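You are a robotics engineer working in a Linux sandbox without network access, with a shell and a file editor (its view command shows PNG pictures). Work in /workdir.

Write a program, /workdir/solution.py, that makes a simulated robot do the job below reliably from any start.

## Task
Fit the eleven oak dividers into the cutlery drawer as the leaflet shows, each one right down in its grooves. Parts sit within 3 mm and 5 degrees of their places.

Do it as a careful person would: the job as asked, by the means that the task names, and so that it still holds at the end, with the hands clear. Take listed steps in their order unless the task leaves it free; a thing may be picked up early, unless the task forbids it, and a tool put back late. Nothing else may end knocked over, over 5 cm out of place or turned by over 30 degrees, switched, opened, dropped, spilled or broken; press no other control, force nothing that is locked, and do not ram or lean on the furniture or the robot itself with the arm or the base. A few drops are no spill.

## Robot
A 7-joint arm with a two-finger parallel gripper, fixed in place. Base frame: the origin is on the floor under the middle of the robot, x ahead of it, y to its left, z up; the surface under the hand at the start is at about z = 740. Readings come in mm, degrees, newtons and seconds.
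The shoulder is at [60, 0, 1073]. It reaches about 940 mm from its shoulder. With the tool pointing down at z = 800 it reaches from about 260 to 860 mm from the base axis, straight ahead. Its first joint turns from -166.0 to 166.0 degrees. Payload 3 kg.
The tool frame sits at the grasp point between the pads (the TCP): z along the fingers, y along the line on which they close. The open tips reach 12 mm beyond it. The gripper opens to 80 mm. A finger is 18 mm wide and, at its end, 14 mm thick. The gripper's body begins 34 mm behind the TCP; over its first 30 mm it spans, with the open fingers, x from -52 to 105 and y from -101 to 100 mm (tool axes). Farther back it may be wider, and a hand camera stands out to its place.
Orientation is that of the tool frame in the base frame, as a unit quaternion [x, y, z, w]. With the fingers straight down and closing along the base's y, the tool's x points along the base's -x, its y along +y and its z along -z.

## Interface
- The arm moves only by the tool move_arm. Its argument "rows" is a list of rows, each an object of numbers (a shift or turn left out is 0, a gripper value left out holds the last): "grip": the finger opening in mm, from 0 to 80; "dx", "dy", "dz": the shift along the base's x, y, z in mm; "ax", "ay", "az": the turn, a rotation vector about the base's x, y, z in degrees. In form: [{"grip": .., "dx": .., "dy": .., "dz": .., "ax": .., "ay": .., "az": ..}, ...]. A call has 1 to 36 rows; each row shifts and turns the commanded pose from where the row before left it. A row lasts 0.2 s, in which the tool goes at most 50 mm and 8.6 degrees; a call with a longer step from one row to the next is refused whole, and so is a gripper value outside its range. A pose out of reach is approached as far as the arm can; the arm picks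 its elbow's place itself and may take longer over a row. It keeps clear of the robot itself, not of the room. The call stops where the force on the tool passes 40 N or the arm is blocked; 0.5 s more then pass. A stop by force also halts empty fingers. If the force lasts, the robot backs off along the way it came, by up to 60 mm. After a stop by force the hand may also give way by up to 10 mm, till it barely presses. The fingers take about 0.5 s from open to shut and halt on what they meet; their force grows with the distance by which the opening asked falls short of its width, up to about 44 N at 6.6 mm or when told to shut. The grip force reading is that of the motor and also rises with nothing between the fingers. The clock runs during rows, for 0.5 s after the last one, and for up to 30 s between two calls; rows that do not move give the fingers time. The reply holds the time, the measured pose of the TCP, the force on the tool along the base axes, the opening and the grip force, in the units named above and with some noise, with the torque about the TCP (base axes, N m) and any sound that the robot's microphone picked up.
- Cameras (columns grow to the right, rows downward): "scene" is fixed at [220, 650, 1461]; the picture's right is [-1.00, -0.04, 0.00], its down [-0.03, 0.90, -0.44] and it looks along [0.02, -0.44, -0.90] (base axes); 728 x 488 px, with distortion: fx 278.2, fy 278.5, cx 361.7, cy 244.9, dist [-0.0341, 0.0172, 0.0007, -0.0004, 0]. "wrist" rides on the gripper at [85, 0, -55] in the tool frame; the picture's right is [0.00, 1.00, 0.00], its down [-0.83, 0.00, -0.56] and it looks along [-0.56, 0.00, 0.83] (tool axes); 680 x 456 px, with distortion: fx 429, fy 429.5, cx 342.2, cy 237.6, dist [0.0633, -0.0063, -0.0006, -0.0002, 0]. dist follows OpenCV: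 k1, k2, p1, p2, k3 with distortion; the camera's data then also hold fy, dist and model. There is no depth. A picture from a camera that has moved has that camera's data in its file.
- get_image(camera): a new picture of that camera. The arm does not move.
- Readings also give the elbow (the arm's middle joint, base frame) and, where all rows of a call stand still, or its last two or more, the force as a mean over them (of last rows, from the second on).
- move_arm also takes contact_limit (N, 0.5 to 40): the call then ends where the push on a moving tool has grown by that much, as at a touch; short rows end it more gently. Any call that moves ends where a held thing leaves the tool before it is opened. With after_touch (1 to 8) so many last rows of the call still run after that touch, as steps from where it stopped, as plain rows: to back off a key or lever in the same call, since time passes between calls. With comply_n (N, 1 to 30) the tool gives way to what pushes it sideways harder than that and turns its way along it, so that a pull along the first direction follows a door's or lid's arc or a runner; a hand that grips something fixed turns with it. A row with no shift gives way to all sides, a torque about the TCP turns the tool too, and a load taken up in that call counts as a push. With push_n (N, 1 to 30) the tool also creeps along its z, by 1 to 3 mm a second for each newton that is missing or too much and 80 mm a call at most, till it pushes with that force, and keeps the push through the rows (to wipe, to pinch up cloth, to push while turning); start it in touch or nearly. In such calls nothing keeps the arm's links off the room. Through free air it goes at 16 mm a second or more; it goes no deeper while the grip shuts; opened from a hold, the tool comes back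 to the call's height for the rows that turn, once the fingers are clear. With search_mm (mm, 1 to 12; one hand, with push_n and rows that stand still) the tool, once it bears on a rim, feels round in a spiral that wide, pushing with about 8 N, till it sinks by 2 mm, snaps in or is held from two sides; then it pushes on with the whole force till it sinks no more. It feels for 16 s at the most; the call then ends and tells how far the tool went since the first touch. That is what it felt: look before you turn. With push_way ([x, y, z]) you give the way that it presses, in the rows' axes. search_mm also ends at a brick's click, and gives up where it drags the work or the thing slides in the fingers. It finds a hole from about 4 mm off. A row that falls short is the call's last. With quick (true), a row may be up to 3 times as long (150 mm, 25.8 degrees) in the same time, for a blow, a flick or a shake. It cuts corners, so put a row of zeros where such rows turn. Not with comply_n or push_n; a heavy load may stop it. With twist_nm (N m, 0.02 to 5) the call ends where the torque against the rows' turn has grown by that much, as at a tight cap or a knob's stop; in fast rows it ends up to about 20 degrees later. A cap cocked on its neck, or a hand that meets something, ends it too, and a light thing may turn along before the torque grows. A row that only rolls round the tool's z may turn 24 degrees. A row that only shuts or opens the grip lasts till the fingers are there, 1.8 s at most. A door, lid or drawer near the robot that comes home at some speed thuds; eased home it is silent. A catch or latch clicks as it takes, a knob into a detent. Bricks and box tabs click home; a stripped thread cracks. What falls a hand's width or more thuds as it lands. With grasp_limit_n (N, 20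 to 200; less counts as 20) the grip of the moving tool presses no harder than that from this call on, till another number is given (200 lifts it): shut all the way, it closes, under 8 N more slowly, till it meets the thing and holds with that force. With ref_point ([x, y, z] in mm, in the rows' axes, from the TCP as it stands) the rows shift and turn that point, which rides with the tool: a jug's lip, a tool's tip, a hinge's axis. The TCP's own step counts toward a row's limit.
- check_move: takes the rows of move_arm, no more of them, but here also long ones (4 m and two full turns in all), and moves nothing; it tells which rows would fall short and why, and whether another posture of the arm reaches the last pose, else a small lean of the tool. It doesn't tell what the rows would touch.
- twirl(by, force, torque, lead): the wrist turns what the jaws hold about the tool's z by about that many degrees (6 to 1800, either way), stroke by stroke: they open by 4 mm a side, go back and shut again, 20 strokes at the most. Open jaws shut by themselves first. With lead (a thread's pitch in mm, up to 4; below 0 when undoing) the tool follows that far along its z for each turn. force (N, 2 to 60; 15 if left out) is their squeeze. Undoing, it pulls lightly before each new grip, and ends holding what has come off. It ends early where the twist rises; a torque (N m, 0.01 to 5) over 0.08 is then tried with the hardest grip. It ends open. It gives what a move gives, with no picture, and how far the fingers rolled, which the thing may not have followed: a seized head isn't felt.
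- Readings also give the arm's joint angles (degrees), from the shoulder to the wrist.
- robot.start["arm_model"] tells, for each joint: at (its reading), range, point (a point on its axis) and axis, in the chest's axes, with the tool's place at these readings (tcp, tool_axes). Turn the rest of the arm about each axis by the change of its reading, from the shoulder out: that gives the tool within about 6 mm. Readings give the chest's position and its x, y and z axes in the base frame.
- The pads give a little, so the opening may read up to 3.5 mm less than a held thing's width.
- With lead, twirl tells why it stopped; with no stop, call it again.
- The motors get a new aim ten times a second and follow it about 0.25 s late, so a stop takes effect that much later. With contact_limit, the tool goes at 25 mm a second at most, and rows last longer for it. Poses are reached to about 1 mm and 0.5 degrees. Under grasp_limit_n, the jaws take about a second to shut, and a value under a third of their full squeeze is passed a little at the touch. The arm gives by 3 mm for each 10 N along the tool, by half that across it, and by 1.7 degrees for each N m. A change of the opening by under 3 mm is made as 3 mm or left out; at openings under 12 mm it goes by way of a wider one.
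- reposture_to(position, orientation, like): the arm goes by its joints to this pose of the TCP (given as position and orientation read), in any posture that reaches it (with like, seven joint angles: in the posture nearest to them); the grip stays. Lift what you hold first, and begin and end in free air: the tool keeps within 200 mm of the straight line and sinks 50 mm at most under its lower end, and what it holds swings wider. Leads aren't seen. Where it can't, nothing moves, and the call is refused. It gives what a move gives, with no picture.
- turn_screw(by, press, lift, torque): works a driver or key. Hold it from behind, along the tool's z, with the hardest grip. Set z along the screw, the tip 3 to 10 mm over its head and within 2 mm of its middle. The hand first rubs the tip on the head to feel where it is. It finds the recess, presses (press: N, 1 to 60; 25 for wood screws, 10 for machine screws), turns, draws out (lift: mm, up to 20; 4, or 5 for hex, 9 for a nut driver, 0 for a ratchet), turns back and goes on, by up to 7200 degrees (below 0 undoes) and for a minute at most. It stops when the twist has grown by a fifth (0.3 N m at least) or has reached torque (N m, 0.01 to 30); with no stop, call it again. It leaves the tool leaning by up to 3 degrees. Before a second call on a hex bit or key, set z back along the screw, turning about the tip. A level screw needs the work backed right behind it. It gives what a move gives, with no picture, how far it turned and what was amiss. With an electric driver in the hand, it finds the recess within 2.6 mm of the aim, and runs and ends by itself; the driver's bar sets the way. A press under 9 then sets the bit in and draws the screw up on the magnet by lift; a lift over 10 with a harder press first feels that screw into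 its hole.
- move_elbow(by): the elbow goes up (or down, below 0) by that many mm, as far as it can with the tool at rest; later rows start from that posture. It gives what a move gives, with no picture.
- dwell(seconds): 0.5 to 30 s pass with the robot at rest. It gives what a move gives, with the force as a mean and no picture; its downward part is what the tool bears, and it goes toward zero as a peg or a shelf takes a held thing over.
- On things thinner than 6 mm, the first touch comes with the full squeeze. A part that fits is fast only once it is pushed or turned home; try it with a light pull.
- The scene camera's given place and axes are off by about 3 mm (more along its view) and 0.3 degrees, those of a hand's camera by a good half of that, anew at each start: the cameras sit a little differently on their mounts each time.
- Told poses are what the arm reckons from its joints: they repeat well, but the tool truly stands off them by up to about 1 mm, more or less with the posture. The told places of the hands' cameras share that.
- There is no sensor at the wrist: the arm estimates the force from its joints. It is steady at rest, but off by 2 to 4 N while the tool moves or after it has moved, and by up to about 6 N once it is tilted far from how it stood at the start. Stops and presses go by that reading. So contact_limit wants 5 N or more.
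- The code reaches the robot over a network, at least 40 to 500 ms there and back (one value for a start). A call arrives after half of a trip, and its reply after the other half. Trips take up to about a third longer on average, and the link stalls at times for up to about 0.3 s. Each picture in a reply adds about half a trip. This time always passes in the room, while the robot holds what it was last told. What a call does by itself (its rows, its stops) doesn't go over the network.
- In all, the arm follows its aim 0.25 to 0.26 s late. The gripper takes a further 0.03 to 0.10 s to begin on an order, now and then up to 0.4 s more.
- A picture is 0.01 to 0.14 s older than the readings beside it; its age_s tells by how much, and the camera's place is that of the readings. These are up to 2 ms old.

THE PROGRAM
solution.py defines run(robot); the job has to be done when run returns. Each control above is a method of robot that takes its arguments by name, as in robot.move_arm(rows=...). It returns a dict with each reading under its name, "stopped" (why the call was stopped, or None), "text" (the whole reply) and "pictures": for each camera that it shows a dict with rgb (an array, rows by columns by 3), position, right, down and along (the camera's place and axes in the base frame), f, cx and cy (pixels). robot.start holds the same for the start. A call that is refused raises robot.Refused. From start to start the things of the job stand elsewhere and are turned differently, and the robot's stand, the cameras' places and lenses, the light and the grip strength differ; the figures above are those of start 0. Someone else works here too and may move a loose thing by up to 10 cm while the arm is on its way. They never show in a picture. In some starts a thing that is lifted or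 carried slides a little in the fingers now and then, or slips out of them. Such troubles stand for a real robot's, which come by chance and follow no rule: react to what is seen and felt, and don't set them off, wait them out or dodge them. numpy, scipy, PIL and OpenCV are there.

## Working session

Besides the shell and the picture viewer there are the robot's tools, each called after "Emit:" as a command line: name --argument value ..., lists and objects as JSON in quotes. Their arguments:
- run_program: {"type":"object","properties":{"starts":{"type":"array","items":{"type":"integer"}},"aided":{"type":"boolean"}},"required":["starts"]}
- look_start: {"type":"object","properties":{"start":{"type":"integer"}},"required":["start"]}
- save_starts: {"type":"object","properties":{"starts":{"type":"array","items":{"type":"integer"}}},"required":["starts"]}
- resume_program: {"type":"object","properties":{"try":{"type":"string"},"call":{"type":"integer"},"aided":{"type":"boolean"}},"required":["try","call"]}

Start 0 reads:
time_s: 0.0
position: [426.0, 144.8, 1037.3]
orientation: [0.0, 1.0, 0.0, 0.0]
wrist_force: [0.0, 0.0, 0.0]
moment: [0.0, 0.0, 0.0]
width: 80.1
grasp_force: 0.1
joint angles: [19.5, -24.7, 2.0, 149.3, 1.0, 55.4, 20.7]
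elbow: [5.0, -16.1, 1394.9]
chest position: [0.2, 0.0, 1073.0]
chest axes: [[1.0, 0.0, 0.0], [0.0, 1.0, 0.0], [0.0, 0.0, 1.0]]
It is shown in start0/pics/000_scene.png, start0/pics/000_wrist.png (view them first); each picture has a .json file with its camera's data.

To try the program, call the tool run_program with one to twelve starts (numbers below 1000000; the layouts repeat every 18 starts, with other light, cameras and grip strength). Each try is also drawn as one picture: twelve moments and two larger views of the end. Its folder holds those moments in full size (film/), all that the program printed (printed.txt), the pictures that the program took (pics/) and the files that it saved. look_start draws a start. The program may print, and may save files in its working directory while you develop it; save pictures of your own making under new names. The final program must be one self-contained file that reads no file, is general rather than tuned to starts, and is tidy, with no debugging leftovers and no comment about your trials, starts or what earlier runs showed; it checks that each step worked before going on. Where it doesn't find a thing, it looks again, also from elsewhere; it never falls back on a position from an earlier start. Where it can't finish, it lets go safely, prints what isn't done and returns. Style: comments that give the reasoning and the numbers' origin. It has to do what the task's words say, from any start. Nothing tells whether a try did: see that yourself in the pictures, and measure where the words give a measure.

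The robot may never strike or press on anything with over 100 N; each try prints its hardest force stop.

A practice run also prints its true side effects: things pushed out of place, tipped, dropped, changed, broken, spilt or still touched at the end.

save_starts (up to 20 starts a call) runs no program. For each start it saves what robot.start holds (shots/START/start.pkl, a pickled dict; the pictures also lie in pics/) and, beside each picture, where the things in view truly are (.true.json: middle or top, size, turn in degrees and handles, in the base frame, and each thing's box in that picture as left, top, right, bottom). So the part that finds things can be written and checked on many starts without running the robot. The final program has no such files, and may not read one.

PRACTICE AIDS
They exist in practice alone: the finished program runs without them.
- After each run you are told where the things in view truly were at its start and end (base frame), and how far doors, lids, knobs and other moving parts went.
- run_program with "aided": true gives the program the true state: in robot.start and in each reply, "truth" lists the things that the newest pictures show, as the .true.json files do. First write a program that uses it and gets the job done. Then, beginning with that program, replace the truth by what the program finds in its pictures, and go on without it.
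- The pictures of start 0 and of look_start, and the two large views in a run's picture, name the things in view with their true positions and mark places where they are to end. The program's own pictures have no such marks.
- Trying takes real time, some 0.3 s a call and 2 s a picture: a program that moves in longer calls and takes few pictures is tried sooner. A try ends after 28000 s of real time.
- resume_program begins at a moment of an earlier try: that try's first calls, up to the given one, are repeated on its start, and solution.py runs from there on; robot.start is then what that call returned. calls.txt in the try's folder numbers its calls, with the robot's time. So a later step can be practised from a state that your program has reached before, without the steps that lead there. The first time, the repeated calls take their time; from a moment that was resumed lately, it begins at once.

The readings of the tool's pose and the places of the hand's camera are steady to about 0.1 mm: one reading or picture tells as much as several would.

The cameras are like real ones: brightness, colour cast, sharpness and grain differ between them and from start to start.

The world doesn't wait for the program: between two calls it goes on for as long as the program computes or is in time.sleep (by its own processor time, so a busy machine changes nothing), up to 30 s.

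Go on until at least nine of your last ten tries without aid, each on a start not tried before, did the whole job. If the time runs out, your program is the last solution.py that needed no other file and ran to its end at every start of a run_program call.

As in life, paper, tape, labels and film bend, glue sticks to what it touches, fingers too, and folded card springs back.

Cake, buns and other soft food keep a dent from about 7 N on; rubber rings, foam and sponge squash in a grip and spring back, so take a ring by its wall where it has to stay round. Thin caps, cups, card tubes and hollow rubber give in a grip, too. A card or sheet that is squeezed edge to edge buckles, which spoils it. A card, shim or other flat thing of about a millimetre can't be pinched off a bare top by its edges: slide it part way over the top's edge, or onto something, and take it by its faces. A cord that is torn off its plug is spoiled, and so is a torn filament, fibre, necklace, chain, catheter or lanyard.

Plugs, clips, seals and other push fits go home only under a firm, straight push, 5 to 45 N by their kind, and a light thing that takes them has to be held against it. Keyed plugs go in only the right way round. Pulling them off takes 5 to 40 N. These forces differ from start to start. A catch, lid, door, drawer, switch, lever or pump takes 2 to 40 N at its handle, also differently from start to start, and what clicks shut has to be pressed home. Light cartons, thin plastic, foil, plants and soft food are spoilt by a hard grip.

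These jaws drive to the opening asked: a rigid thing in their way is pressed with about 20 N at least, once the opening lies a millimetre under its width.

```bash
cd /workdir; ls -laR . | head -50; cat start0/pics/*.json; nproc; free -g; python3 -c "import cv2, scipy, numpy; print(cv2.__version__, scipy.__version__, numpy.__version__)"
```

```text
.:
total 16
drwxr-xr-x  4 agent agent 4096 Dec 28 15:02 .
drwxr-xr-x 22 root  root  4096 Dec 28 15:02 ..
drwxr-xr-x  2 agent agent 4096 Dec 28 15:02 pics
drwxr-xr-x  3 agent agent 4096 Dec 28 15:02 start0

./pics:
total 8
drwxr-xr-x 2 agent agent 4096 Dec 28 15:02 .
drwxr-xr-x 4 agent agent 4096 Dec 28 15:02 ..

./start0:
total 12
drwxr-xr-x 3 agent agent 4096 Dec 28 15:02 .
drwxr-xr-x 4 agent agent 4096 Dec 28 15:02 ..
drwxr-xr-x 2 agent agent 4096 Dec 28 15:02 pics

./start0/pics:
total 884
drwxr-xr-x 2 agent agent   4096 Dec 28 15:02 .
drwxr-xr-x 3 agent agent   4096 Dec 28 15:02 ..
-rw-r--r-- 1 agent agent    275 Jan  1  1970 000_scene.json
-rw-r--r-- 1 agent agent 546662 Jan  1  1970 000_scene.png
-rw-r--r-- 1 agent agent    272 Jan  1  1970 000_wrist.json
-rw-r--r-- 1 agent agent 337738 Jan  1  1970 000_wrist.png
{"position": [220.0, 650.0, 1461.0], "right": [-0.9993, -0.0366, 0.0], "down": [-0.0328, 0.8974, -0.4399], "along": [0.0161, -0.4396, -0.898], "f": 278.2, "cx": 361.7, "cy": 244.9, "fy": 278.5, "dist": [-0.0341, 0.0172, 0.0007, -0.0004, 0], "model": "radial", "age_s": 0.062}{"position": [340.8, 145.0, 1091.4], "right": [-0.001, 1.0, 0.0004], "down": [0.8274, 0.0007, 0.5617], "along": [0.5617, 0.0009, -0.8274], "f": 429.0, "cx": 342.2, "cy": 237.6, "fy": 429.5, "dist": [0.0633, -0.0063, -0.0006, -0.0002, 0], "model": "radial", "age_s": 0.023}2
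               total        used        free      shared  buff/cache   available
Mem:               3           0           3           0           0           3
Swap:              0           0           0
4.12.0 1.16.1 2.3.5
```

View /workdir/start0/pics/000_scene.png

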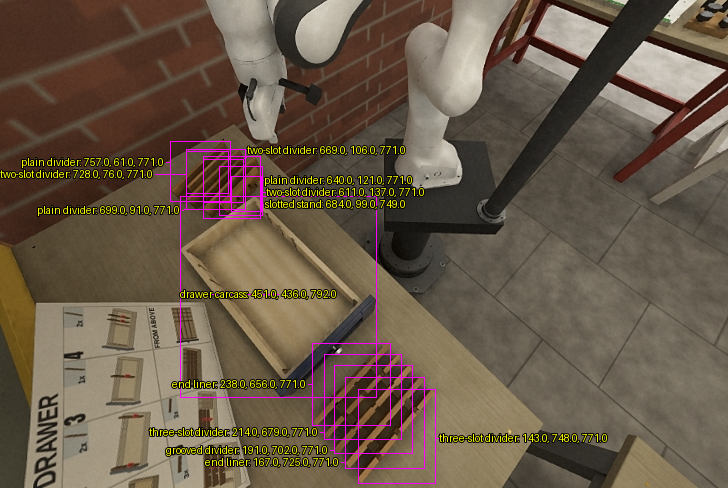

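View /workdir/start0/pics/000_wrist.png

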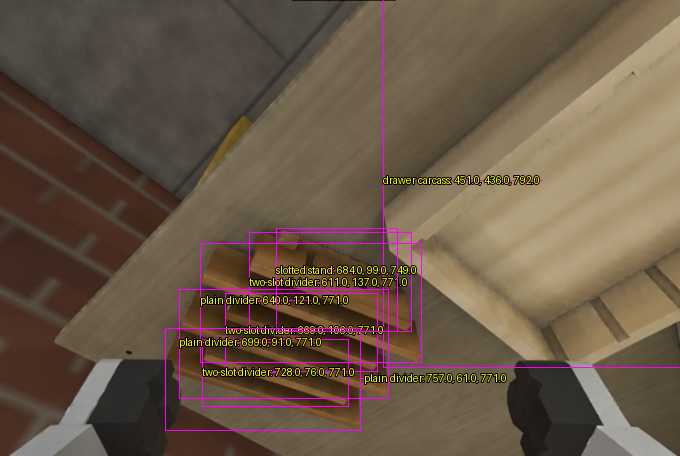

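Emit:
save_starts --starts '[0,1,2,3,4,5,6,7,8,9,10,11,12,13,14,15,16,17]'

```text
shots/0: start.pkl, pics/000_scene.true.json, pics/000_wrist.true.json
shots/1: start.pkl, pics/000_scene.true.json, pics/000_wrist.true.json
shots/2: start.pkl, pics/000_scene.true.json, pics/000_wrist.true.json
shots/3: start.pkl, pics/000_scene.true.json, pics/000_wrist.true.json
shots/4: start.pkl, pics/000_scene.true.json, pics/000_wrist.true.json
shots/5: start.pkl, pics/000_scene.true.json, pics/000_wrist.true.json
shots/6: start.pkl, pics/000_scene.true.json, pics/000_wrist.true.json
shots/7: start.pkl, pics/000_scene.true.json, pics/000_wrist.true.json
shots/8: start.pkl, pics/000_scene.true.json, pics/000_wrist.true.json
shots/9: start.pkl, pics/000_scene.true.json, pics/000_wrist.true.json
shots/10: start.pkl, pics/000_scene.true.json, pics/000_wrist.true.json
shots/11: start.pkl, pics/000_scene.true.json, pics/000_wrist.true.json
shots/12: start.pkl, pics/000_scene.true.json, pics/000_wrist.true.json
shots/13: start.pkl, pics/000_scene.true.json, pics/000_wrist.true.json
shots/14: start.pkl, pics/000_scene.true.json, pics/000_wrist.true.json
shots/15: start.pkl, pics/000_scene.true.json, pics/000_wrist.true.json
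shots/16: start.pkl, pics/000_scene.true.json, pics/000_wrist.true.json
shots/17: start.pkl, pics/000_scene.true.json, pics/000_wrist.true.json
```

```bash
cd /workdir; ls -R shots | head -40; cat shots/0/pics/*scene*.true.json
```

```text
shots:
0
1
10
11
12
13
14
15
16
17
2
3
4
5
6
7
8
9

shots/0:
pics
start.pkl

shots/0/pics:
000_scene.json
000_scene.png
000_scene.true.json
000_wrist.json
000_wrist.png
000_wrist.true.json

shots/1:
pics
start.pkl

shots/1/pics:
000_scene.json
000_scene.png
000_scene.true.json
{"time_s": 0.0, "things": [{"name": "drawer carcass", "centre": [451.0, 436.0, 792.0], "size": [484.0, 276.0, 105.0], "yaw": -43.0, "tilt": 0, "foot_top_z": [740.0, 845.0], "box": [180, 196, 376, 397]}, {"name": "end liner", "centre": [167.0, 725.0, 771.0], "size": [221.0, 12.0, 50.0], "yaw": 46.0, "tilt": 0, "foot_top_z": [746.0, 796.0], "box": [345, 377, 424, 468]}, {"name": "end liner", "centre": [238.0, 656.0, 771.0], "size": [221.0, 12.0, 50.0], "yaw": 46.0, "tilt": 0, "foot_top_z": [746.0, 796.0], "box": [312, 343, 390, 425]}, {"name": "grooved divider", "centre": [191.0, 702.0, 771.0], "size": [221.0, 12.0, 50.0], "yaw": 46.0, "tilt": 0, "foot_top_z": [746.0, 796.0], "box": [334, 365, 412, 453]}, {"name": "three-slot divider", "centre": [143.0, 748.0, 771.0], "size": [221.0, 10.0, 50.0], "yaw": 46.0, "tilt": 0, "foot_top_z": [746.0, 796.0], "box": [358, 389, 435, 483]}, {"name": "three-slot divider", "centre": [214.0, 679.0, 771.0], "size": [221.0, 10.0, 50.0], "yaw": 46.0, "tilt": 0, "foot_top_z": [746.0, 796.0], "box": [324, 354, 401, 439]}, {"name": "two-slot divider", "centre": [611.0, 137.0, 771.0], "size": [163.0, 10.0, 50.0], "yaw": 63.0, "tilt": 0, "foot_top_z": [746.0, 796.0], "box": [219, 166, 262, 215]}, {"name": "two-slot divider", "centre":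 [669.0, 106.0, 771.0], "size": [163.0, 10.0, 50.0], "yaw": 63.0, "tilt": 0, "foot_top_z": [746.0, 796.0], "box": [203, 159, 243, 202]}, {"name": "two-slot divider", "centre": [728.0, 76.0, 771.0], "size": [163.0, 10.0, 50.0], "yaw": 63.0, "tilt": 0, "foot_top_z": [746.0, 796.0], "box": [186, 151, 228, 193]}, {"name": "plain divider", "centre": [640.0, 121.0, 771.0], "size": [230.0, 10.0, 50.0], "yaw": 63.0, "tilt": 0, "foot_top_z": [746.0, 796.0], "box": [203, 156, 260, 218]}, {"name": "plain divider", "centre": [699.0, 91.0, 771.0], "size": [230.0, 10.0, 50.0], "yaw": 63.0, "tilt": 0, "foot_top_z": [746.0, 796.0], "box": [186, 149, 245, 209]}, {"name": "plain divider", "centre": [757.0, 61.0, 771.0], "size": [230.0, 10.0, 50.0], "yaw": 63.0, "tilt": 0, "foot_top_z": [746.0, 796.0], "box": [170, 141, 230, 201]}, {"name": "slotted stand", "centre": [684.0, 99.0, 749.0], "size": [193.0, 132.0, 18.0], "yaw": -27.0, "tilt": 0, "foot_top_z": [740.0, 758.0], "box": [231, 176, 261, 211]}]}
```

```bash
cd /workdir; cat > /tmp/a.py <<'E'
import pickle, json, numpy as np, cv2
for s in range(18):
    d=pickle.load(open(f'shots/{s}/start.pkl','rb'))
    if s==0:
        for k,v in d.items():
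            if k!='pictures': print(k,v)
        for c,p in d['pictures'].items(): print(c,{k:(v if k!='rgb' else v.shape) for k,v in p.items()})
    print('==',s,d['position'],d['orientation'],d['pictures']['scene']['position'],d['pictures']['scene']['along'],d['pictures']['scene']['f'],d['pictures']['scene']['rgb'].shape,d['pictures']['wrist']['f'], d.get('chest position',d.get('chest_position')))
    T={}
    for c in ('scene','wrist'):
        for t in json.load(open(f'shots/{s}/pics/000_{c}.true.json'))['things']:
            T[(t['name'],tuple(t['centre']))]=t
    for t in T.values(): print('   ',t['name'],t['centre'],t['size'],t['yaw'],{k:v for k,v in t.items() if k not in('name','centre','size','yaw','tilt','foot_top_z','box')})
E
python3 /tmp/a.py
```

```text
stopped None
text time_s: 0.0
position: [426.0, 144.8, 1037.3]
orientation: [0.0, 1.0, 0.0, 0.0]
wrist_force: [0.0, 0.0, 0.0]
moment: [0.0, 0.0, 0.0]
width: 80.1
grasp_force: 0.1
joint angles: [19.5, -24.7, 2.0, 149.3, 1.0, 55.4, 20.7]
elbow: [5.0, -16.1, 1394.9]
chest position: [0.2, 0.0, 1073.0]
chest axes: [[1.0, 0.0, 0.0], [0.0, 1.0, 0.0], [0.0, 0.0, 1.0]]
time_s 0.0
position [426.0, 144.8, 1037.3]
orientation [0.0, 1.0, 0.0, 0.0]
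wrist_force [0.0, 0.0, 0.0]
moment [0.0, 0.0, 0.0]
width 80.1
grasp_force 0.1
joint angles [19.5, -24.7, 2.0, 149.3, 1.0, 55.4, 20.7]
elbow [5.0, -16.1, 1394.9]
chest position [0.2, 0.0, 1073.0]
chest axes [[1.0, 0.0, 0.0], [0.0, 1.0, 0.0], [0.0, 0.0, 1.0]]
arm_model {'at': [19.47, -24.74, 2.05, 149.32, 1.05, 55.45, 20.7], 'range': [[-164.0, 164.0], [-99.0, 99.0], [-164.0, 164.0], [6.0, 174.0], [-164.0, 164.0], [-33.0, 179.0], [-209.0, 119.0]], 'point': [[60.0, 0.0, 0.0], [60.0, 0.0, 0.0], [-64.7, -44.1, 287.0], [4.9, -16.3, 321.5], [343.8, 113.6, 171.4], [343.8, 113.6, 171.4], [426.1, 144.7, 64.4]], 'axis': [[0.0, 0.0, 1.0], [-0.3334, 0.9428, 0.0], [-0.3946, -0.1395, 0.9082], [-0.3637, 0.9314, -0.0149], [0.7699, 0.2916, -0.5677], [-0.3541, 0.9352, 0.0001], [-0.0007, -0.0001, -1.0]], 'slides': [False, False, False, False, False, False, False], 'tcp': [426.0, 144.7, -35.6], 'tool_axes': [[-1.0, -0.0007, 0.0007], [-0.0007, 1.0, -0.0001], [-0.0007, -0.0001, -1.0]]}
scene {'position': array([ 220.,  650., 1461.]), 'right': array([-0.9993, -0.0366,  0.    ]), 'down': array([-0.0328,  0.8974, -0.4399]), 'along': array([ 0.0161, -0.4396, -0.898 ]), 'f': 278.2, 'cx': 361.7, 'cy': 244.9, 'fy': 278.5, 'dist': array([-0.0341,  0.0172,  0.0007, -0.0004,  0.    ]), 'model': 'radial', 'age_s': 0.062, 'rgb': (488, 728, 3)}
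wrist {'position': array([ 340.8,  145. , 1091.4]), 'right': array([-1.e-03,  1.e+00,  4.e-04]), 'down': array([8.274e-01, 7.000e-04, 5.617e-01]), 'along': array([ 0.5617,  0.0009, -0.8274]), 'f': 429.0, 'cx': 342.2, 'cy': 237.6, 'fy': 429.5, 'dist': array([ 0.0633, -0.0063, -0.0006, -0.0002,  0.    ]), 'model': 'radial', 'age_s': 0.023, 'rgb': (456, 680, 3)}
== 0 [426.0, 144.8, 1037.3] [0.0, 1.0, 0.0, 0.0] [ 220.  650. 1461.] [ 0.0161 -0.4396 -0.898 ] 278.2 (488, 728, 3) 429.0 [0.2, 0.0, 1073.0]
    drawer carcass [451.0, 436.0, 792.0] [484.0, 276.0, 105.0] -43.0 {}
    end liner [167.0, 725.0, 771.0] [221.0, 12.0, 50.0] 46.0 {}
    end liner [238.0, 656.0, 771.0] [221.0, 12.0, 50.0] 46.0 {}
    grooved divider [191.0, 702.0, 771.0] [221.0, 12.0, 50.0] 46.0 {}
    three-slot divider [143.0, 748.0, 771.0] [221.0, 10.0, 50.0] 46.0 {}
    three-slot divider [214.0, 679.0, 771.0] [221.0, 10.0, 50.0] 46.0 {}
    two-slot divider [611.0, 137.0, 771.0] [163.0, 10.0, 50.0] 63.0 {}
    two-slot divider [669.0, 106.0, 771.0] [163.0, 10.0, 50.0] 63.0 {}
    two-slot divider [728.0, 76.0, 771.0] [163.0, 10.0, 50.0] 63.0 {}
    plain divider [640.0, 121.0, 771.0] [230.0, 10.0, 50.0] 63.0 {}
    plain divider [699.0, 91.0, 771.0] [230.0, 10.0, 50.0] 63.0 {}
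    plain divider [757.0, 61.0, 771.0] [230.0, 10.0, 50.0] 63.0 {}
    slotted stand [684.0, 99.0, 749.0] [193.0, 132.0, 18.0] -27.0 {}
== 1 [528.1, -97.1, 1064.3] [0.0, 1.0, 0.0, 0.0] [ 400.  650. 1461.] [-0.0616 -0.4327 -0.8994] 251.7 (488, 728, 3) 429.0 [-0.0, 0.1, 1073.2]
    drawer carcass [519.0, 319.0, 792.0] [484.0, 276.0, 105.0] -44.0 {}
    end liner [255.0, 663.0, 771.0] [221.0, 12.0, 50.0] 41.0 {}
    end liner [319.0, 588.0, 771.0] [221.0, 12.0, 50.0] 41.0 {}
    grooved divider [276.0, 638.0, 771.0] [221.0, 12.0, 50.0] 41.0 {}
    three-slot divider [233.0, 688.0, 771.0] [221.0, 10.0, 50.0] 41.0 {}
    three-slot divider [298.0, 613.0, 771.0] [221.0, 10.0, 50.0] 41.0 {}
    two-slot divider [765.0, 74.0, 771.0] [163.0, 10.0, 50.0] 14.0 {}
    two-slot divider [781.0, 10.0, 771.0] [163.0, 10.0, 50.0] 14.0 {}
    two-slot divider [797.0, -54.0, 771.0] [163.0, 10.0, 50.0] 14.0 {}
    plain divider [773.0, 42.0, 771.0] [230.0, 10.0, 50.0] 14.0 {}
    plain divider [789.0, -22.0, 771.0] [230.0, 10.0, 50.0] 14.0 {}
    plain divider [805.0, -86.0, 771.0] [230.0, 10.0, 50.0] 14.0 {}
    slotted stand [785.0, -6.0, 749.0] [193.0, 132.0, 18.0] -76.0 {}
== 2 [165.6, 371.9, 1072.4] [-0.001, 1.0, 0.0, 0.001] [ 220.  650. 1461.] [ 0.2863 -0.2268 -0.9309] 344.0 (488, 728, 3) 429.0 [0.2, 0.1, 1072.9]
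    drawer carcass [420.0, 364.0, 792.0] [484.0, 276.0, 105.0] -43.0 {}
    end liner [180.0, 708.0, 771.0] [221.0, 12.0, 50.0] 41.0 {}
    end liner [245.0, 634.0, 771.0] [221.0, 12.0, 50.0] 41.0 {}
    grooved divider [202.0, 683.0, 771.0] [221.0, 12.0, 50.0] 41.0 {}
    three-slot divider [158.0, 733.0, 771.0] [221.0, 10.0, 50.0] 41.0 {}
    three-slot divider [223.0, 659.0, 771.0] [221.0, 10.0, 50.0] 41.0 {}
    two-slot divider [716.0, 216.0, 771.0] [163.0, 10.0, 50.0] 45.0 {}
    two-slot divider [763.0, 169.0, 771.0] [163.0, 10.0, 50.0] 45.0 {}
    two-slot divider [809.0, 122.0, 771.0] [163.0, 10.0, 50.0] 45.0 {}
    plain divider [740.0, 192.0, 771.0] [230.0, 10.0, 50.0] 45.0 {}
    plain divider [786.0, 145.0, 771.0] [230.0, 10.0, 50.0] 45.0 {}
    plain divider [832.0, 98.0, 771.0] [230.0, 10.0, 50.0] 45.0 {}
== 3 [374.8, 415.8, 1052.4] [-0.002, 1.0, -0.001, 0.001] [  50.  500. 1301.] [ 0.5715  0.0916 -0.8155] 319.3 (488, 728, 3) 429.0 [-0.1, -0.1, 1073.1]
    drawer carcass [474.0, 261.0, 792.0] [484.0, 276.0, 105.0] -38.0 {}
    end liner [218.0, 598.0, 771.0] [221.0, 12.0, 50.0] 64.0 {}
    end liner [307.0, 555.0, 771.0] [221.0, 12.0, 50.0] 64.0 {}
    grooved divider [247.0, 583.0, 771.0] [221.0, 12.0, 50.0] 64.0 {}
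    three-slot divider [188.0, 612.0, 771.0] [221.0, 10.0, 50.0] 64.0 {}
    three-slot divider [277.0, 569.0, 771.0] [221.0, 10.0, 50.0] 64.0 {}
    two-slot divider [792.0, 143.0, 771.0] [163.0, 10.0, 50.0] 30.0 {}
    two-slot divider [825.0, 85.0, 771.0] [163.0, 10.0, 50.0] 30.0 {}
    two-slot divider [858.0, 28.0, 771.0] [163.0, 10.0, 50.0] 30.0 {}
    plain divider [808.0, 114.0, 771.0] [230.0, 10.0, 50.0] 30.0 {}
    plain divider [841.0, 57.0, 771.0] [230.0, 10.0, 50.0] 30.0 {}
    plain divider [875.0, 0.0, 771.0] [230.0, 10.0, 50.0] 30.0 {}
    slotted stand [247.0, 583.0, 749.0] [160.0, 132.0, 18.0] -26.0 {}
== 4 [426.1, 215.7, 1047.2] [-0.001, 1.0, -0.001, 0.0] [  50.  650. 1461.] [ 0.4321 -0.2025 -0.8788] 303.5 (488, 728, 3) 429.0 [-0.2, -0.0, 1072.9]
    drawer carcass [359.0, 361.0, 792.0] [484.0, 276.0, 105.0] -46.0 {}
    end liner [61.0, 671.0, 771.0] [221.0, 12.0, 50.0] 34.0 {}
    end liner [116.0, 588.0, 771.0] [221.0, 12.0, 50.0] 34.0 {}
    grooved divider [79.0, 643.0, 771.0] [221.0, 12.0, 50.0] 34.0 {}
    three-slot divider [43.0, 698.0, 771.0] [221.0, 10.0, 50.0] 34.0 {}
    three-slot divider [98.0, 616.0, 771.0] [221.0, 10.0, 50.0] 34.0 {}
    two-slot divider [587.0, 168.0, 771.0] [163.0, 10.0, 50.0] 38.0 {}
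    two-slot divider [628.0, 116.0, 771.0] [163.0, 10.0, 50.0] 38.0 {}
    two-slot divider [668.0, 64.0, 771.0] [163.0, 10.0, 50.0] 38.0 {}
    plain divider [607.0, 142.0, 771.0] [230.0, 10.0, 50.0] 38.0 {}
    plain divider [648.0, 90.0, 771.0] [230.0, 10.0, 50.0] 38.0 {}
    plain divider [689.0, 38.0, 771.0] [230.0, 10.0, 50.0] 38.0 {}
    slotted stand [638.0, 103.0, 749.0] [193.0, 132.0, 18.0] -52.0 {}
== 5 [480.0, 69.3, 1105.6] [0.0, 1.0, 0.0, 0.0] [  50.  500. 1461.] [ 0.3937 -0.2805 -0.8754] 258.8 (488, 728, 3) 429.0 [0.0, -0.2, 1073.0]
    drawer carcass [517.0, 443.0, 792.0] [484.0, 276.0, 105.0] -46.0 {}
    end liner [189.0, 733.0, 771.0] [221.0, 12.0, 50.0] 64.0 {}
    end liner [278.0, 690.0, 771.0] [221.0, 12.0, 50.0] 64.0 {}
    grooved divider [219.0, 719.0, 771.0] [221.0, 12.0, 50.0] 64.0 {}
    three-slot divider [159.0, 747.0, 771.0] [221.0, 10.0, 50.0] 64.0 {}
    three-slot divider [248.0, 704.0, 771.0] [221.0, 10.0, 50.0] 64.0 {}
    two-slot divider [695.0, 210.0, 771.0] [163.0, 10.0, 50.0] 50.0 {}
    two-slot divider [745.0, 167.0, 771.0] [163.0, 10.0, 50.0] 50.0 {}
    two-slot divider [795.0, 124.0, 771.0] [163.0, 10.0, 50.0] 50.0 {}
    plain divider [720.0, 188.0, 771.0] [230.0, 10.0, 50.0] 50.0 {}
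    plain divider [770.0, 145.0, 771.0] [230.0, 10.0, 50.0] 50.0 {}
    plain divider [821.0, 103.0, 771.0] [230.0, 10.0, 50.0] 50.0 {}
== 6 [332.2, 344.3, 1086.5] [0.0, 1.0, -0.001, 0.0] [ 400.  500. 1301.] [-0.0699 -0.0453 -0.9965] 251.7 (488, 728, 3) 429.0 [-0.0, -0.1, 1073.0]
    drawer carcass [447.0, 289.0, 792.0] [484.0, 276.0, 105.0] -45.0 {}
    end liner [178.0, 589.0, 771.0] [221.0, 12.0, 50.0] 50.0 {}
    end liner [253.0, 524.0, 771.0] [221.0, 12.0, 50.0] 50.0 {}
    grooved divider [203.0, 567.0, 771.0] [221.0, 12.0, 50.0] 50.0 {}
    three-slot divider [153.0, 610.0, 771.0] [221.0, 10.0, 50.0] 50.0 {}
    three-slot divider [228.0, 546.0, 771.0] [221.0, 10.0, 50.0] 50.0 {}
    two-slot divider [707.0, 108.0, 771.0] [163.0, 10.0, 50.0] 67.0 {}
    two-slot divider [767.0, 82.0, 771.0] [163.0, 10.0, 50.0] 67.0 {}
    two-slot divider [828.0, 56.0, 771.0] [163.0, 10.0, 50.0] 67.0 {}
    plain divider [737.0, 95.0, 771.0] [230.0, 10.0, 50.0] 67.0 {}
    plain divider [798.0, 69.0, 771.0] [230.0, 10.0, 50.0] 67.0 {}
    plain divider [859.0, 43.0, 771.0] [230.0, 10.0, 50.0] 67.0 {}
    slotted stand [203.0, 567.0, 749.0] [160.0, 132.0, 18.0] -40.0 {}
== 7 [27.4, 414.2, 1009.1] [-0.001, 1.0, -0.001, 0.0] [ 400.  500. 1461.] [-0.2722 -0.2789 -0.9209] 315.2 (488, 728, 3) 429.0 [-0.1, 0.0, 1073.1]
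    drawer carcass [400.0, 419.0, 792.0] [484.0, 276.0, 105.0] -38.0 {}
    end liner [123.0, 733.0, 771.0] [221.0, 12.0, 50.0] 31.0 {}
    end liner [174.0, 648.0, 771.0] [221.0, 12.0, 50.0] 31.0 {}
    grooved divider [140.0, 705.0, 771.0] [221.0, 12.0, 50.0] 31.0 {}
    three-slot divider [107.0, 762.0, 771.0] [221.0, 10.0, 50.0] 31.0 {}
    three-slot divider [157.0, 677.0, 771.0] [221.0, 10.0, 50.0] 31.0 {}
    two-slot divider [601.0, 157.0, 771.0] [163.0, 10.0, 50.0] 66.0 {}
    two-slot divider [662.0, 131.0, 771.0] [163.0, 10.0, 50.0] 66.0 {}
    two-slot divider [722.0, 104.0, 771.0] [163.0, 10.0, 50.0] 66.0 {}
    plain divider [632.0, 144.0, 771.0] [230.0, 10.0, 50.0] 66.0 {}
    plain divider [692.0, 117.0, 771.0] [230.0, 10.0, 50.0] 66.0 {}
    plain divider [752.0, 91.0, 771.0] [230.0, 10.0, 50.0] 66.0 {}
    slotted stand [140.0, 705.0, 749.0] [160.0, 132.0, 18.0] -59.0 {}
== 8 [473.2, 108.1, 1009.2] [-0.001, 1.0, 0.0, 0.001] [ 220.  500. 1461.] [ 0.0923 -0.0748 -0.9929] 251.7 (488, 728, 3) 429.0 [-0.1, 0.0, 1072.9]
    drawer carcass [392.0, 411.0, 792.0] [484.0, 276.0, 105.0] -46.0 {}
    end liner [81.0, 702.0, 771.0] [221.0, 12.0, 50.0] 59.0 {}
    end liner [166.0, 651.0, 771.0] [221.0, 12.0, 50.0] 59.0 {}
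    grooved divider [109.0, 685.0, 771.0] [221.0, 12.0, 50.0] 59.0 {}
    three-slot divider [53.0, 719.0, 771.0] [221.0, 10.0, 50.0] 59.0 {}
    three-slot divider [138.0, 668.0, 771.0] [221.0, 10.0, 50.0] 59.0 {}
    two-slot divider [656.0, 252.0, 771.0] [163.0, 10.0, 50.0] 49.0 {}
    two-slot divider [705.0, 208.0, 771.0] [163.0, 10.0, 50.0] 49.0 {}
    two-slot divider [755.0, 164.0, 771.0] [163.0, 10.0, 50.0] 49.0 {}
    plain divider [681.0, 230.0, 771.0] [230.0, 10.0, 50.0] 49.0 {}
    plain divider [730.0, 186.0, 771.0] [230.0, 10.0, 50.0] 49.0 {}
    plain divider [780.0, 143.0, 771.0] [230.0, 10.0, 50.0] 49.0 {}
    slotted stand [718.0, 197.0, 749.0] [193.0, 132.0, 18.0] -41.0 {}
== 9 [310.9, 465.5, 1090.3] [0.0, 1.0, 0.0, 0.0] [ 220.  650. 1461.] [ 0.4542  0.0053 -0.8909] 284.1 (488, 728, 3) 429.0 [-0.1, 0.1, 1072.9]
    drawer carcass [448.0, 265.0, 792.0] [484.0, 276.0, 105.0] -48.0 {}
    end liner [211.0, 607.0, 771.0] [221.0, 12.0, 50.0] 33.0 {}
    end liner [265.0, 524.0, 771.0] [221.0, 12.0, 50.0] 33.0 {}
    grooved divider [229.0, 579.0, 771.0] [221.0, 12.0, 50.0] 33.0 {}
    three-slot divider [192.0, 634.0, 771.0] [221.0, 10.0, 50.0] 33.0 {}
    three-slot divider [247.0, 552.0, 771.0] [221.0, 10.0, 50.0] 33.0 {}
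    two-slot divider [759.0, 162.0, 771.0] [163.0, 10.0, 50.0] 54.0 {}
    two-slot divider [813.0, 124.0, 771.0] [163.0, 10.0, 50.0] 54.0 {}
    two-slot divider [866.0, 85.0, 771.0] [163.0, 10.0, 50.0] 54.0 {}
    plain divider [786.0, 143.0, 771.0] [230.0, 10.0, 50.0] 54.0 {}
    plain divider [840.0, 104.0, 771.0] [230.0, 10.0, 50.0] 54.0 {}
    plain divider [893.0, 66.0, 771.0] [230.0, 10.0, 50.0] 54.0 {}
    slotted stand [229.0, 579.0, 749.0] [160.0, 132.0, 18.0] -57.0 {}
    leaflet [665.0, 507.0, 873.0] [420.0, 193.0, 265.0] -38.0 {}
== 10 [241.0, 414.2, 1034.3] [-0.001, 1.0, 0.0, 0.0] [ 400.  500. 1461.] [-0.1052 -0.4084 -0.9067] 251.7 (488, 728, 3) 429.0 [-0.0, -0.0, 1073.0]
    drawer carcass [466.0, 474.0, 792.0] [484.0, 276.0, 105.0] 142.0 {}
    end liner [231.0, 798.0, 771.0] [221.0, 12.0, 50.0] 41.0 {}
    end liner [295.0, 723.0, 771.0] [221.0, 12.0, 50.0] 41.0 {}
    grooved divider [252.0, 773.0, 771.0] [221.0, 12.0, 50.0] 41.0 {}
    three-slot divider [210.0, 823.0, 771.0] [221.0, 10.0, 50.0] 41.0 {}
    three-slot divider [274.0, 748.0, 771.0] [221.0, 10.0, 50.0] 41.0 {}
    two-slot divider [632.0, 199.0, 771.0] [163.0, 10.0, 50.0] 38.0 {}
    two-slot divider [672.0, 147.0, 771.0] [163.0, 10.0, 50.0] 38.0 {}
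    two-slot divider [713.0, 94.0, 771.0] [163.0, 10.0, 50.0] 38.0 {}
    plain divider [652.0, 173.0, 771.0] [230.0, 10.0, 50.0] 38.0 {}
    plain divider [692.0, 121.0, 771.0] [230.0, 10.0, 50.0] 38.0 {}
    plain divider [733.0, 68.0, 771.0] [230.0, 10.0, 50.0] 38.0 {}
== 11 [384.2, 63.9, 1095.6] [-0.001, 1.0, -0.001, 0.001] [  50.   500.  1460.9] [ 0.3607 -0.2149 -0.9076] 251.7 (488, 728, 3) 429.0 [-0.1, -0.0, 1073.1]
    drawer carcass [291.0, 440.0, 792.0] [484.0, 276.0, 105.0] -37.0 {}
    end liner [67.0, 812.0, 771.0] [221.0, 12.0, 50.0] 43.0 {}
    end liner [134.0, 739.0, 771.0] [221.0, 12.0, 50.0] 43.0 {}
    grooved divider [89.0, 787.0, 771.0] [221.0, 12.0, 50.0] 43.0 {}
    three-slot divider [44.0, 836.0, 771.0] [221.0, 10.0, 50.0] 43.0 {}
    three-slot divider [112.0, 763.0, 771.0] [221.0, 10.0, 50.0] 43.0 {}
    two-slot divider [659.0, 342.0, 771.0] [163.0, 10.0, 50.0] 9.0 {}
    two-slot divider [669.0, 277.0, 771.0] [163.0, 10.0, 50.0] 9.0 {}
    two-slot divider [680.0, 212.0, 771.0] [163.0, 10.0, 50.0] 9.0 {}
    plain divider [664.0, 310.0, 771.0] [230.0, 10.0, 50.0] 9.0 {}
    plain divider [675.0, 244.0, 771.0] [230.0, 10.0, 50.0] 9.0 {}
    plain divider [685.0, 179.0, 771.0] [230.0, 10.0, 50.0] 9.0 {}
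== 12 [506.7, 54.3, 1066.1] [-0.001, 1.0, 0.0, 0.0] [ 220.  650. 1461.] [-0.0278 -0.4934 -0.8694] 251.7 (488, 728, 3) 429.0 [-0.0, 0.1, 1072.9]
    drawer carcass [475.0, 416.0, 792.0] [484.0, 276.0, 105.0] -47.0 {}
    end liner [184.0, 738.0, 771.0] [221.0, 12.0, 50.0] 44.0 {}
    end liner [252.0, 667.0, 771.0] [221.0, 12.0, 50.0] 44.0 {}
    grooved divider [206.0, 714.0, 771.0] [221.0, 12.0, 50.0] 44.0 {}
    three-slot divider [161.0, 762.0, 771.0] [221.0, 10.0, 50.0] 44.0 {}
    three-slot divider [229.0, 690.0, 771.0] [221.0, 10.0, 50.0] 44.0 {}
    two-slot divider [646.0, 107.0, 771.0] [163.0, 10.0, 50.0] 61.0 {}
    two-slot divider [704.0, 75.0, 771.0] [163.0, 10.0, 50.0] 61.0 {}
    two-slot divider [762.0, 43.0, 771.0] [163.0, 10.0, 50.0] 61.0 {}
    plain divider [675.0, 91.0, 771.0] [230.0, 10.0, 50.0] 61.0 {}
    plain divider [733.0, 59.0, 771.0] [230.0, 10.0, 50.0] 61.0 {}
    plain divider [791.0, 27.0, 771.0] [230.0, 10.0, 50.0] 61.0 {}
    slotted stand [718.0, 67.0, 749.0] [193.0, 132.0, 18.0] -29.0 {}
== 13 [511.0, 42.3, 1017.1] [0.0, 1.0, 0.0, 0.001] [ 400.  500. 1461.] [-0.3178 -0.1976 -0.9273] 272.3 (488, 728, 3) 429.0 [-0.1, 0.1, 1072.9]
    drawer carcass [414.0, 472.0, 792.0] [484.0, 276.0, 105.0] -45.0 {}
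    end liner [81.0, 769.0, 771.0] [221.0, 12.0, 50.0] 30.0 {}
    end liner [130.0, 683.0, 771.0] [221.0, 12.0, 50.0] 30.0 {}
    grooved divider [97.0, 740.0, 771.0] [221.0, 12.0, 50.0] 30.0 {}
    three-slot divider [64.0, 797.0, 771.0] [221.0, 10.0, 50.0] 30.0 {}
    three-slot divider [114.0, 711.0, 771.0] [221.0, 10.0, 50.0] 30.0 {}
    two-slot divider [656.0, 263.0, 771.0] [163.0, 10.0, 50.0] 24.0 {}
    two-slot divider [683.0, 203.0, 771.0] [163.0, 10.0, 50.0] 24.0 {}
    two-slot divider [710.0, 143.0, 771.0] [163.0, 10.0, 50.0] 24.0 {}
    plain divider [670.0, 233.0, 771.0] [230.0, 10.0, 50.0] 24.0 {}
    plain divider [697.0, 173.0, 771.0] [230.0, 10.0, 50.0] 24.0 {}
    plain divider [724.0, 113.0, 771.0] [230.0, 10.0, 50.0] 24.0 {}
    slotted stand [690.0, 188.0, 749.0] [193.0, 132.0, 18.0] -66.0 {}
== 14 [411.9, -38.2, 1042.5] [-0.001, 1.0, -0.001, 0.001] [  50.  500. 1461.] [ 0.1661 -0.3133 -0.935 ] 251.7 (488, 728, 3) 429.0 [-0.0, -0.1, 1072.9]
    drawer carcass [392.0, 319.0, 792.0] [484.0, 276.0, 105.0] 140.0 {}
    end liner [82.0, 629.0, 771.0] [221.0, 12.0, 50.0] 15.0 {}
    end liner [106.0, 533.0, 771.0] [221.0, 12.0, 50.0] 15.0 {}
    grooved divider [90.0, 597.0, 771.0] [221.0, 12.0, 50.0] 15.0 {}
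    three-slot divider [73.0, 661.0, 771.0] [221.0, 10.0, 50.0] 15.0 {}
    three-slot divider [98.0, 565.0, 771.0] [221.0, 10.0, 50.0] 15.0 {}
    two-slot divider [728.0, 213.0, 771.0] [163.0, 10.0, 50.0] 35.0 {}
    two-slot divider [767.0, 160.0, 771.0] [163.0, 10.0, 50.0] 35.0 {}
    two-slot divider [805.0, 106.0, 771.0] [163.0, 10.0, 50.0] 35.0 {}
    plain divider [747.0, 186.0, 771.0] [230.0, 10.0, 50.0] 35.0 {}
    plain divider [786.0, 133.0, 771.0] [230.0, 10.0, 50.0] 35.0 {}
    plain divider [824.0, 79.0, 771.0] [230.0, 10.0, 50.0] 35.0 {}
== 15 [411.0, 153.6, 1029.0] [0.0, 1.0, 0.0, 0.0] [  50.  500. 1461.] [ 0.402  -0.188  -0.8961] 345.0 (488, 728, 3) 429.0 [0.1, 0.0, 1072.9]
    drawer carcass [419.0, 353.0, 792.0] [484.0, 276.0, 105.0] 131.0 {}
    end liner [159.0, 651.0, 771.0] [221.0, 12.0, 50.0] 30.0 {}
    end liner [209.0, 566.0, 771.0] [221.0, 12.0, 50.0] 30.0 {}
    grooved divider [176.0, 623.0, 771.0] [221.0, 12.0, 50.0] 30.0 {}
    three-slot divider [142.0, 680.0, 771.0] [221.0, 10.0, 50.0] 30.0 {}
    three-slot divider [192.0, 594.0, 771.0] [221.0, 10.0, 50.0] 30.0 {}
    two-slot divider [701.0, 193.0, 771.0] [163.0, 10.0, 50.0] 75.0 {}
    two-slot divider [765.0, 176.0, 771.0] [163.0, 10.0, 50.0] 75.0 {}
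    two-slot divider [829.0, 159.0, 771.0] [163.0, 10.0, 50.0] 75.0 {}
    plain divider [733.0, 185.0, 771.0] [230.0, 10.0, 50.0] 75.0 {}
    plain divider [797.0, 168.0, 771.0] [230.0, 10.0, 50.0] 75.0 {}
    plain divider [861.0, 150.0, 771.0] [230.0, 10.0, 50.0] 75.0 {}
== 16 [376.2, 306.5, 1083.5] [0.0, 1.0, -0.001, 0.0] [ 220. -650. 1461.] [-0.1232  0.9785 -0.1653] 274.5 (488, 728, 3) 429.0 [0.1, -0.0, 1073.0]
    drawer carcass [469.0, 498.0, 792.0] [484.0, 276.0, 105.0] -42.0 {}
    end liner [186.0, 782.0, 771.0] [221.0, 12.0, 50.0] 53.0 {}
    end liner [264.0, 722.0, 771.0] [221.0, 12.0, 50.0] 53.0 {}
    grooved divider [212.0, 762.0, 771.0] [221.0, 12.0, 50.0] 53.0 {}
    three-slot divider [160.0, 802.0, 771.0] [221.0, 10.0, 50.0] 53.0 {}
    three-slot divider [238.0, 742.0, 771.0] [221.0, 10.0, 50.0] 53.0 {}
    two-slot divider [792.0, 341.0, 771.0] [163.0, 10.0, 50.0] 12.0 {}
    two-slot divider [806.0, 277.0, 771.0] [163.0, 10.0, 50.0] 12.0 {}
    two-slot divider [820.0, 212.0, 771.0] [163.0, 10.0, 50.0] 12.0 {}
    plain divider [799.0, 309.0, 771.0] [230.0, 10.0, 50.0] 12.0 {}
    plain divider [813.0, 245.0, 771.0] [230.0, 10.0, 50.0] 12.0 {}
    plain divider [828.0, 180.0, 771.0] [230.0, 10.0, 50.0] 12.0 {}
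== 17 [37.5, 540.6, 1065.1] [-0.001, 1.0, 0.0, -0.001] [ 220.  650. 1461.] [-0.0574 -0.3737 -0.9258] 315.8 (488, 728, 3) 429.0 [0.0, 0.1, 1073.1]
    drawer carcass [397.0, 482.0, 792.0] [484.0, 276.0, 105.0] -37.0 {}
    end liner [78.0, 761.0, 771.0] [221.0, 12.0, 50.0] 50.0 {}
    end liner [154.0, 697.0, 771.0] [221.0, 12.0, 50.0] 50.0 {}
    grooved divider [103.0, 739.0, 771.0] [221.0, 12.0, 50.0] 50.0 {}
    three-slot divider [53.0, 782.0, 771.0] [221.0, 10.0, 50.0] 50.0 {}
    three-slot divider [129.0, 718.0, 771.0] [221.0, 10.0, 50.0] 50.0 {}
    two-slot divider [623.0, 235.0, 771.0] [163.0, 10.0, 50.0] 10.0 {}
    two-slot divider [635.0, 170.0, 771.0] [163.0, 10.0, 50.0] 10.0 {}
    two-slot divider [646.0, 105.0, 771.0] [163.0, 10.0, 50.0] 10.0 {}
    plain divider [629.0, 202.0, 771.0] [230.0, 10.0, 50.0] 10.0 {}
    plain divider [640.0, 137.0, 771.0] [230.0, 10.0, 50.0] 10.0 {}
    plain divider [652.0, 72.0, 771.0] [230.0, 10.0, 50.0] 10.0 {}
    slotted stand [103.0, 739.0, 749.0] [160.0, 132.0, 18.0] -40.0 {}
```

```bash
cd /workdir; mkdir -p v; cat > /tmp/a.py <<'E'
import pickle, json, numpy as np, cv2
ims=[cv2.imread(f'shots/{s}/pics/000_scene.png') for s in range(18)]
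for k in range(3):
    g=ims[6*k:6*k+6]
    cv2.imwrite(f'v/scenes{k}.jpg',np.vstack([np.hstack(g[i:i+2]) for i in (0,2,4)]),[1,92])
E
python3 /tmp/a.py
```

```text
(no output)
```

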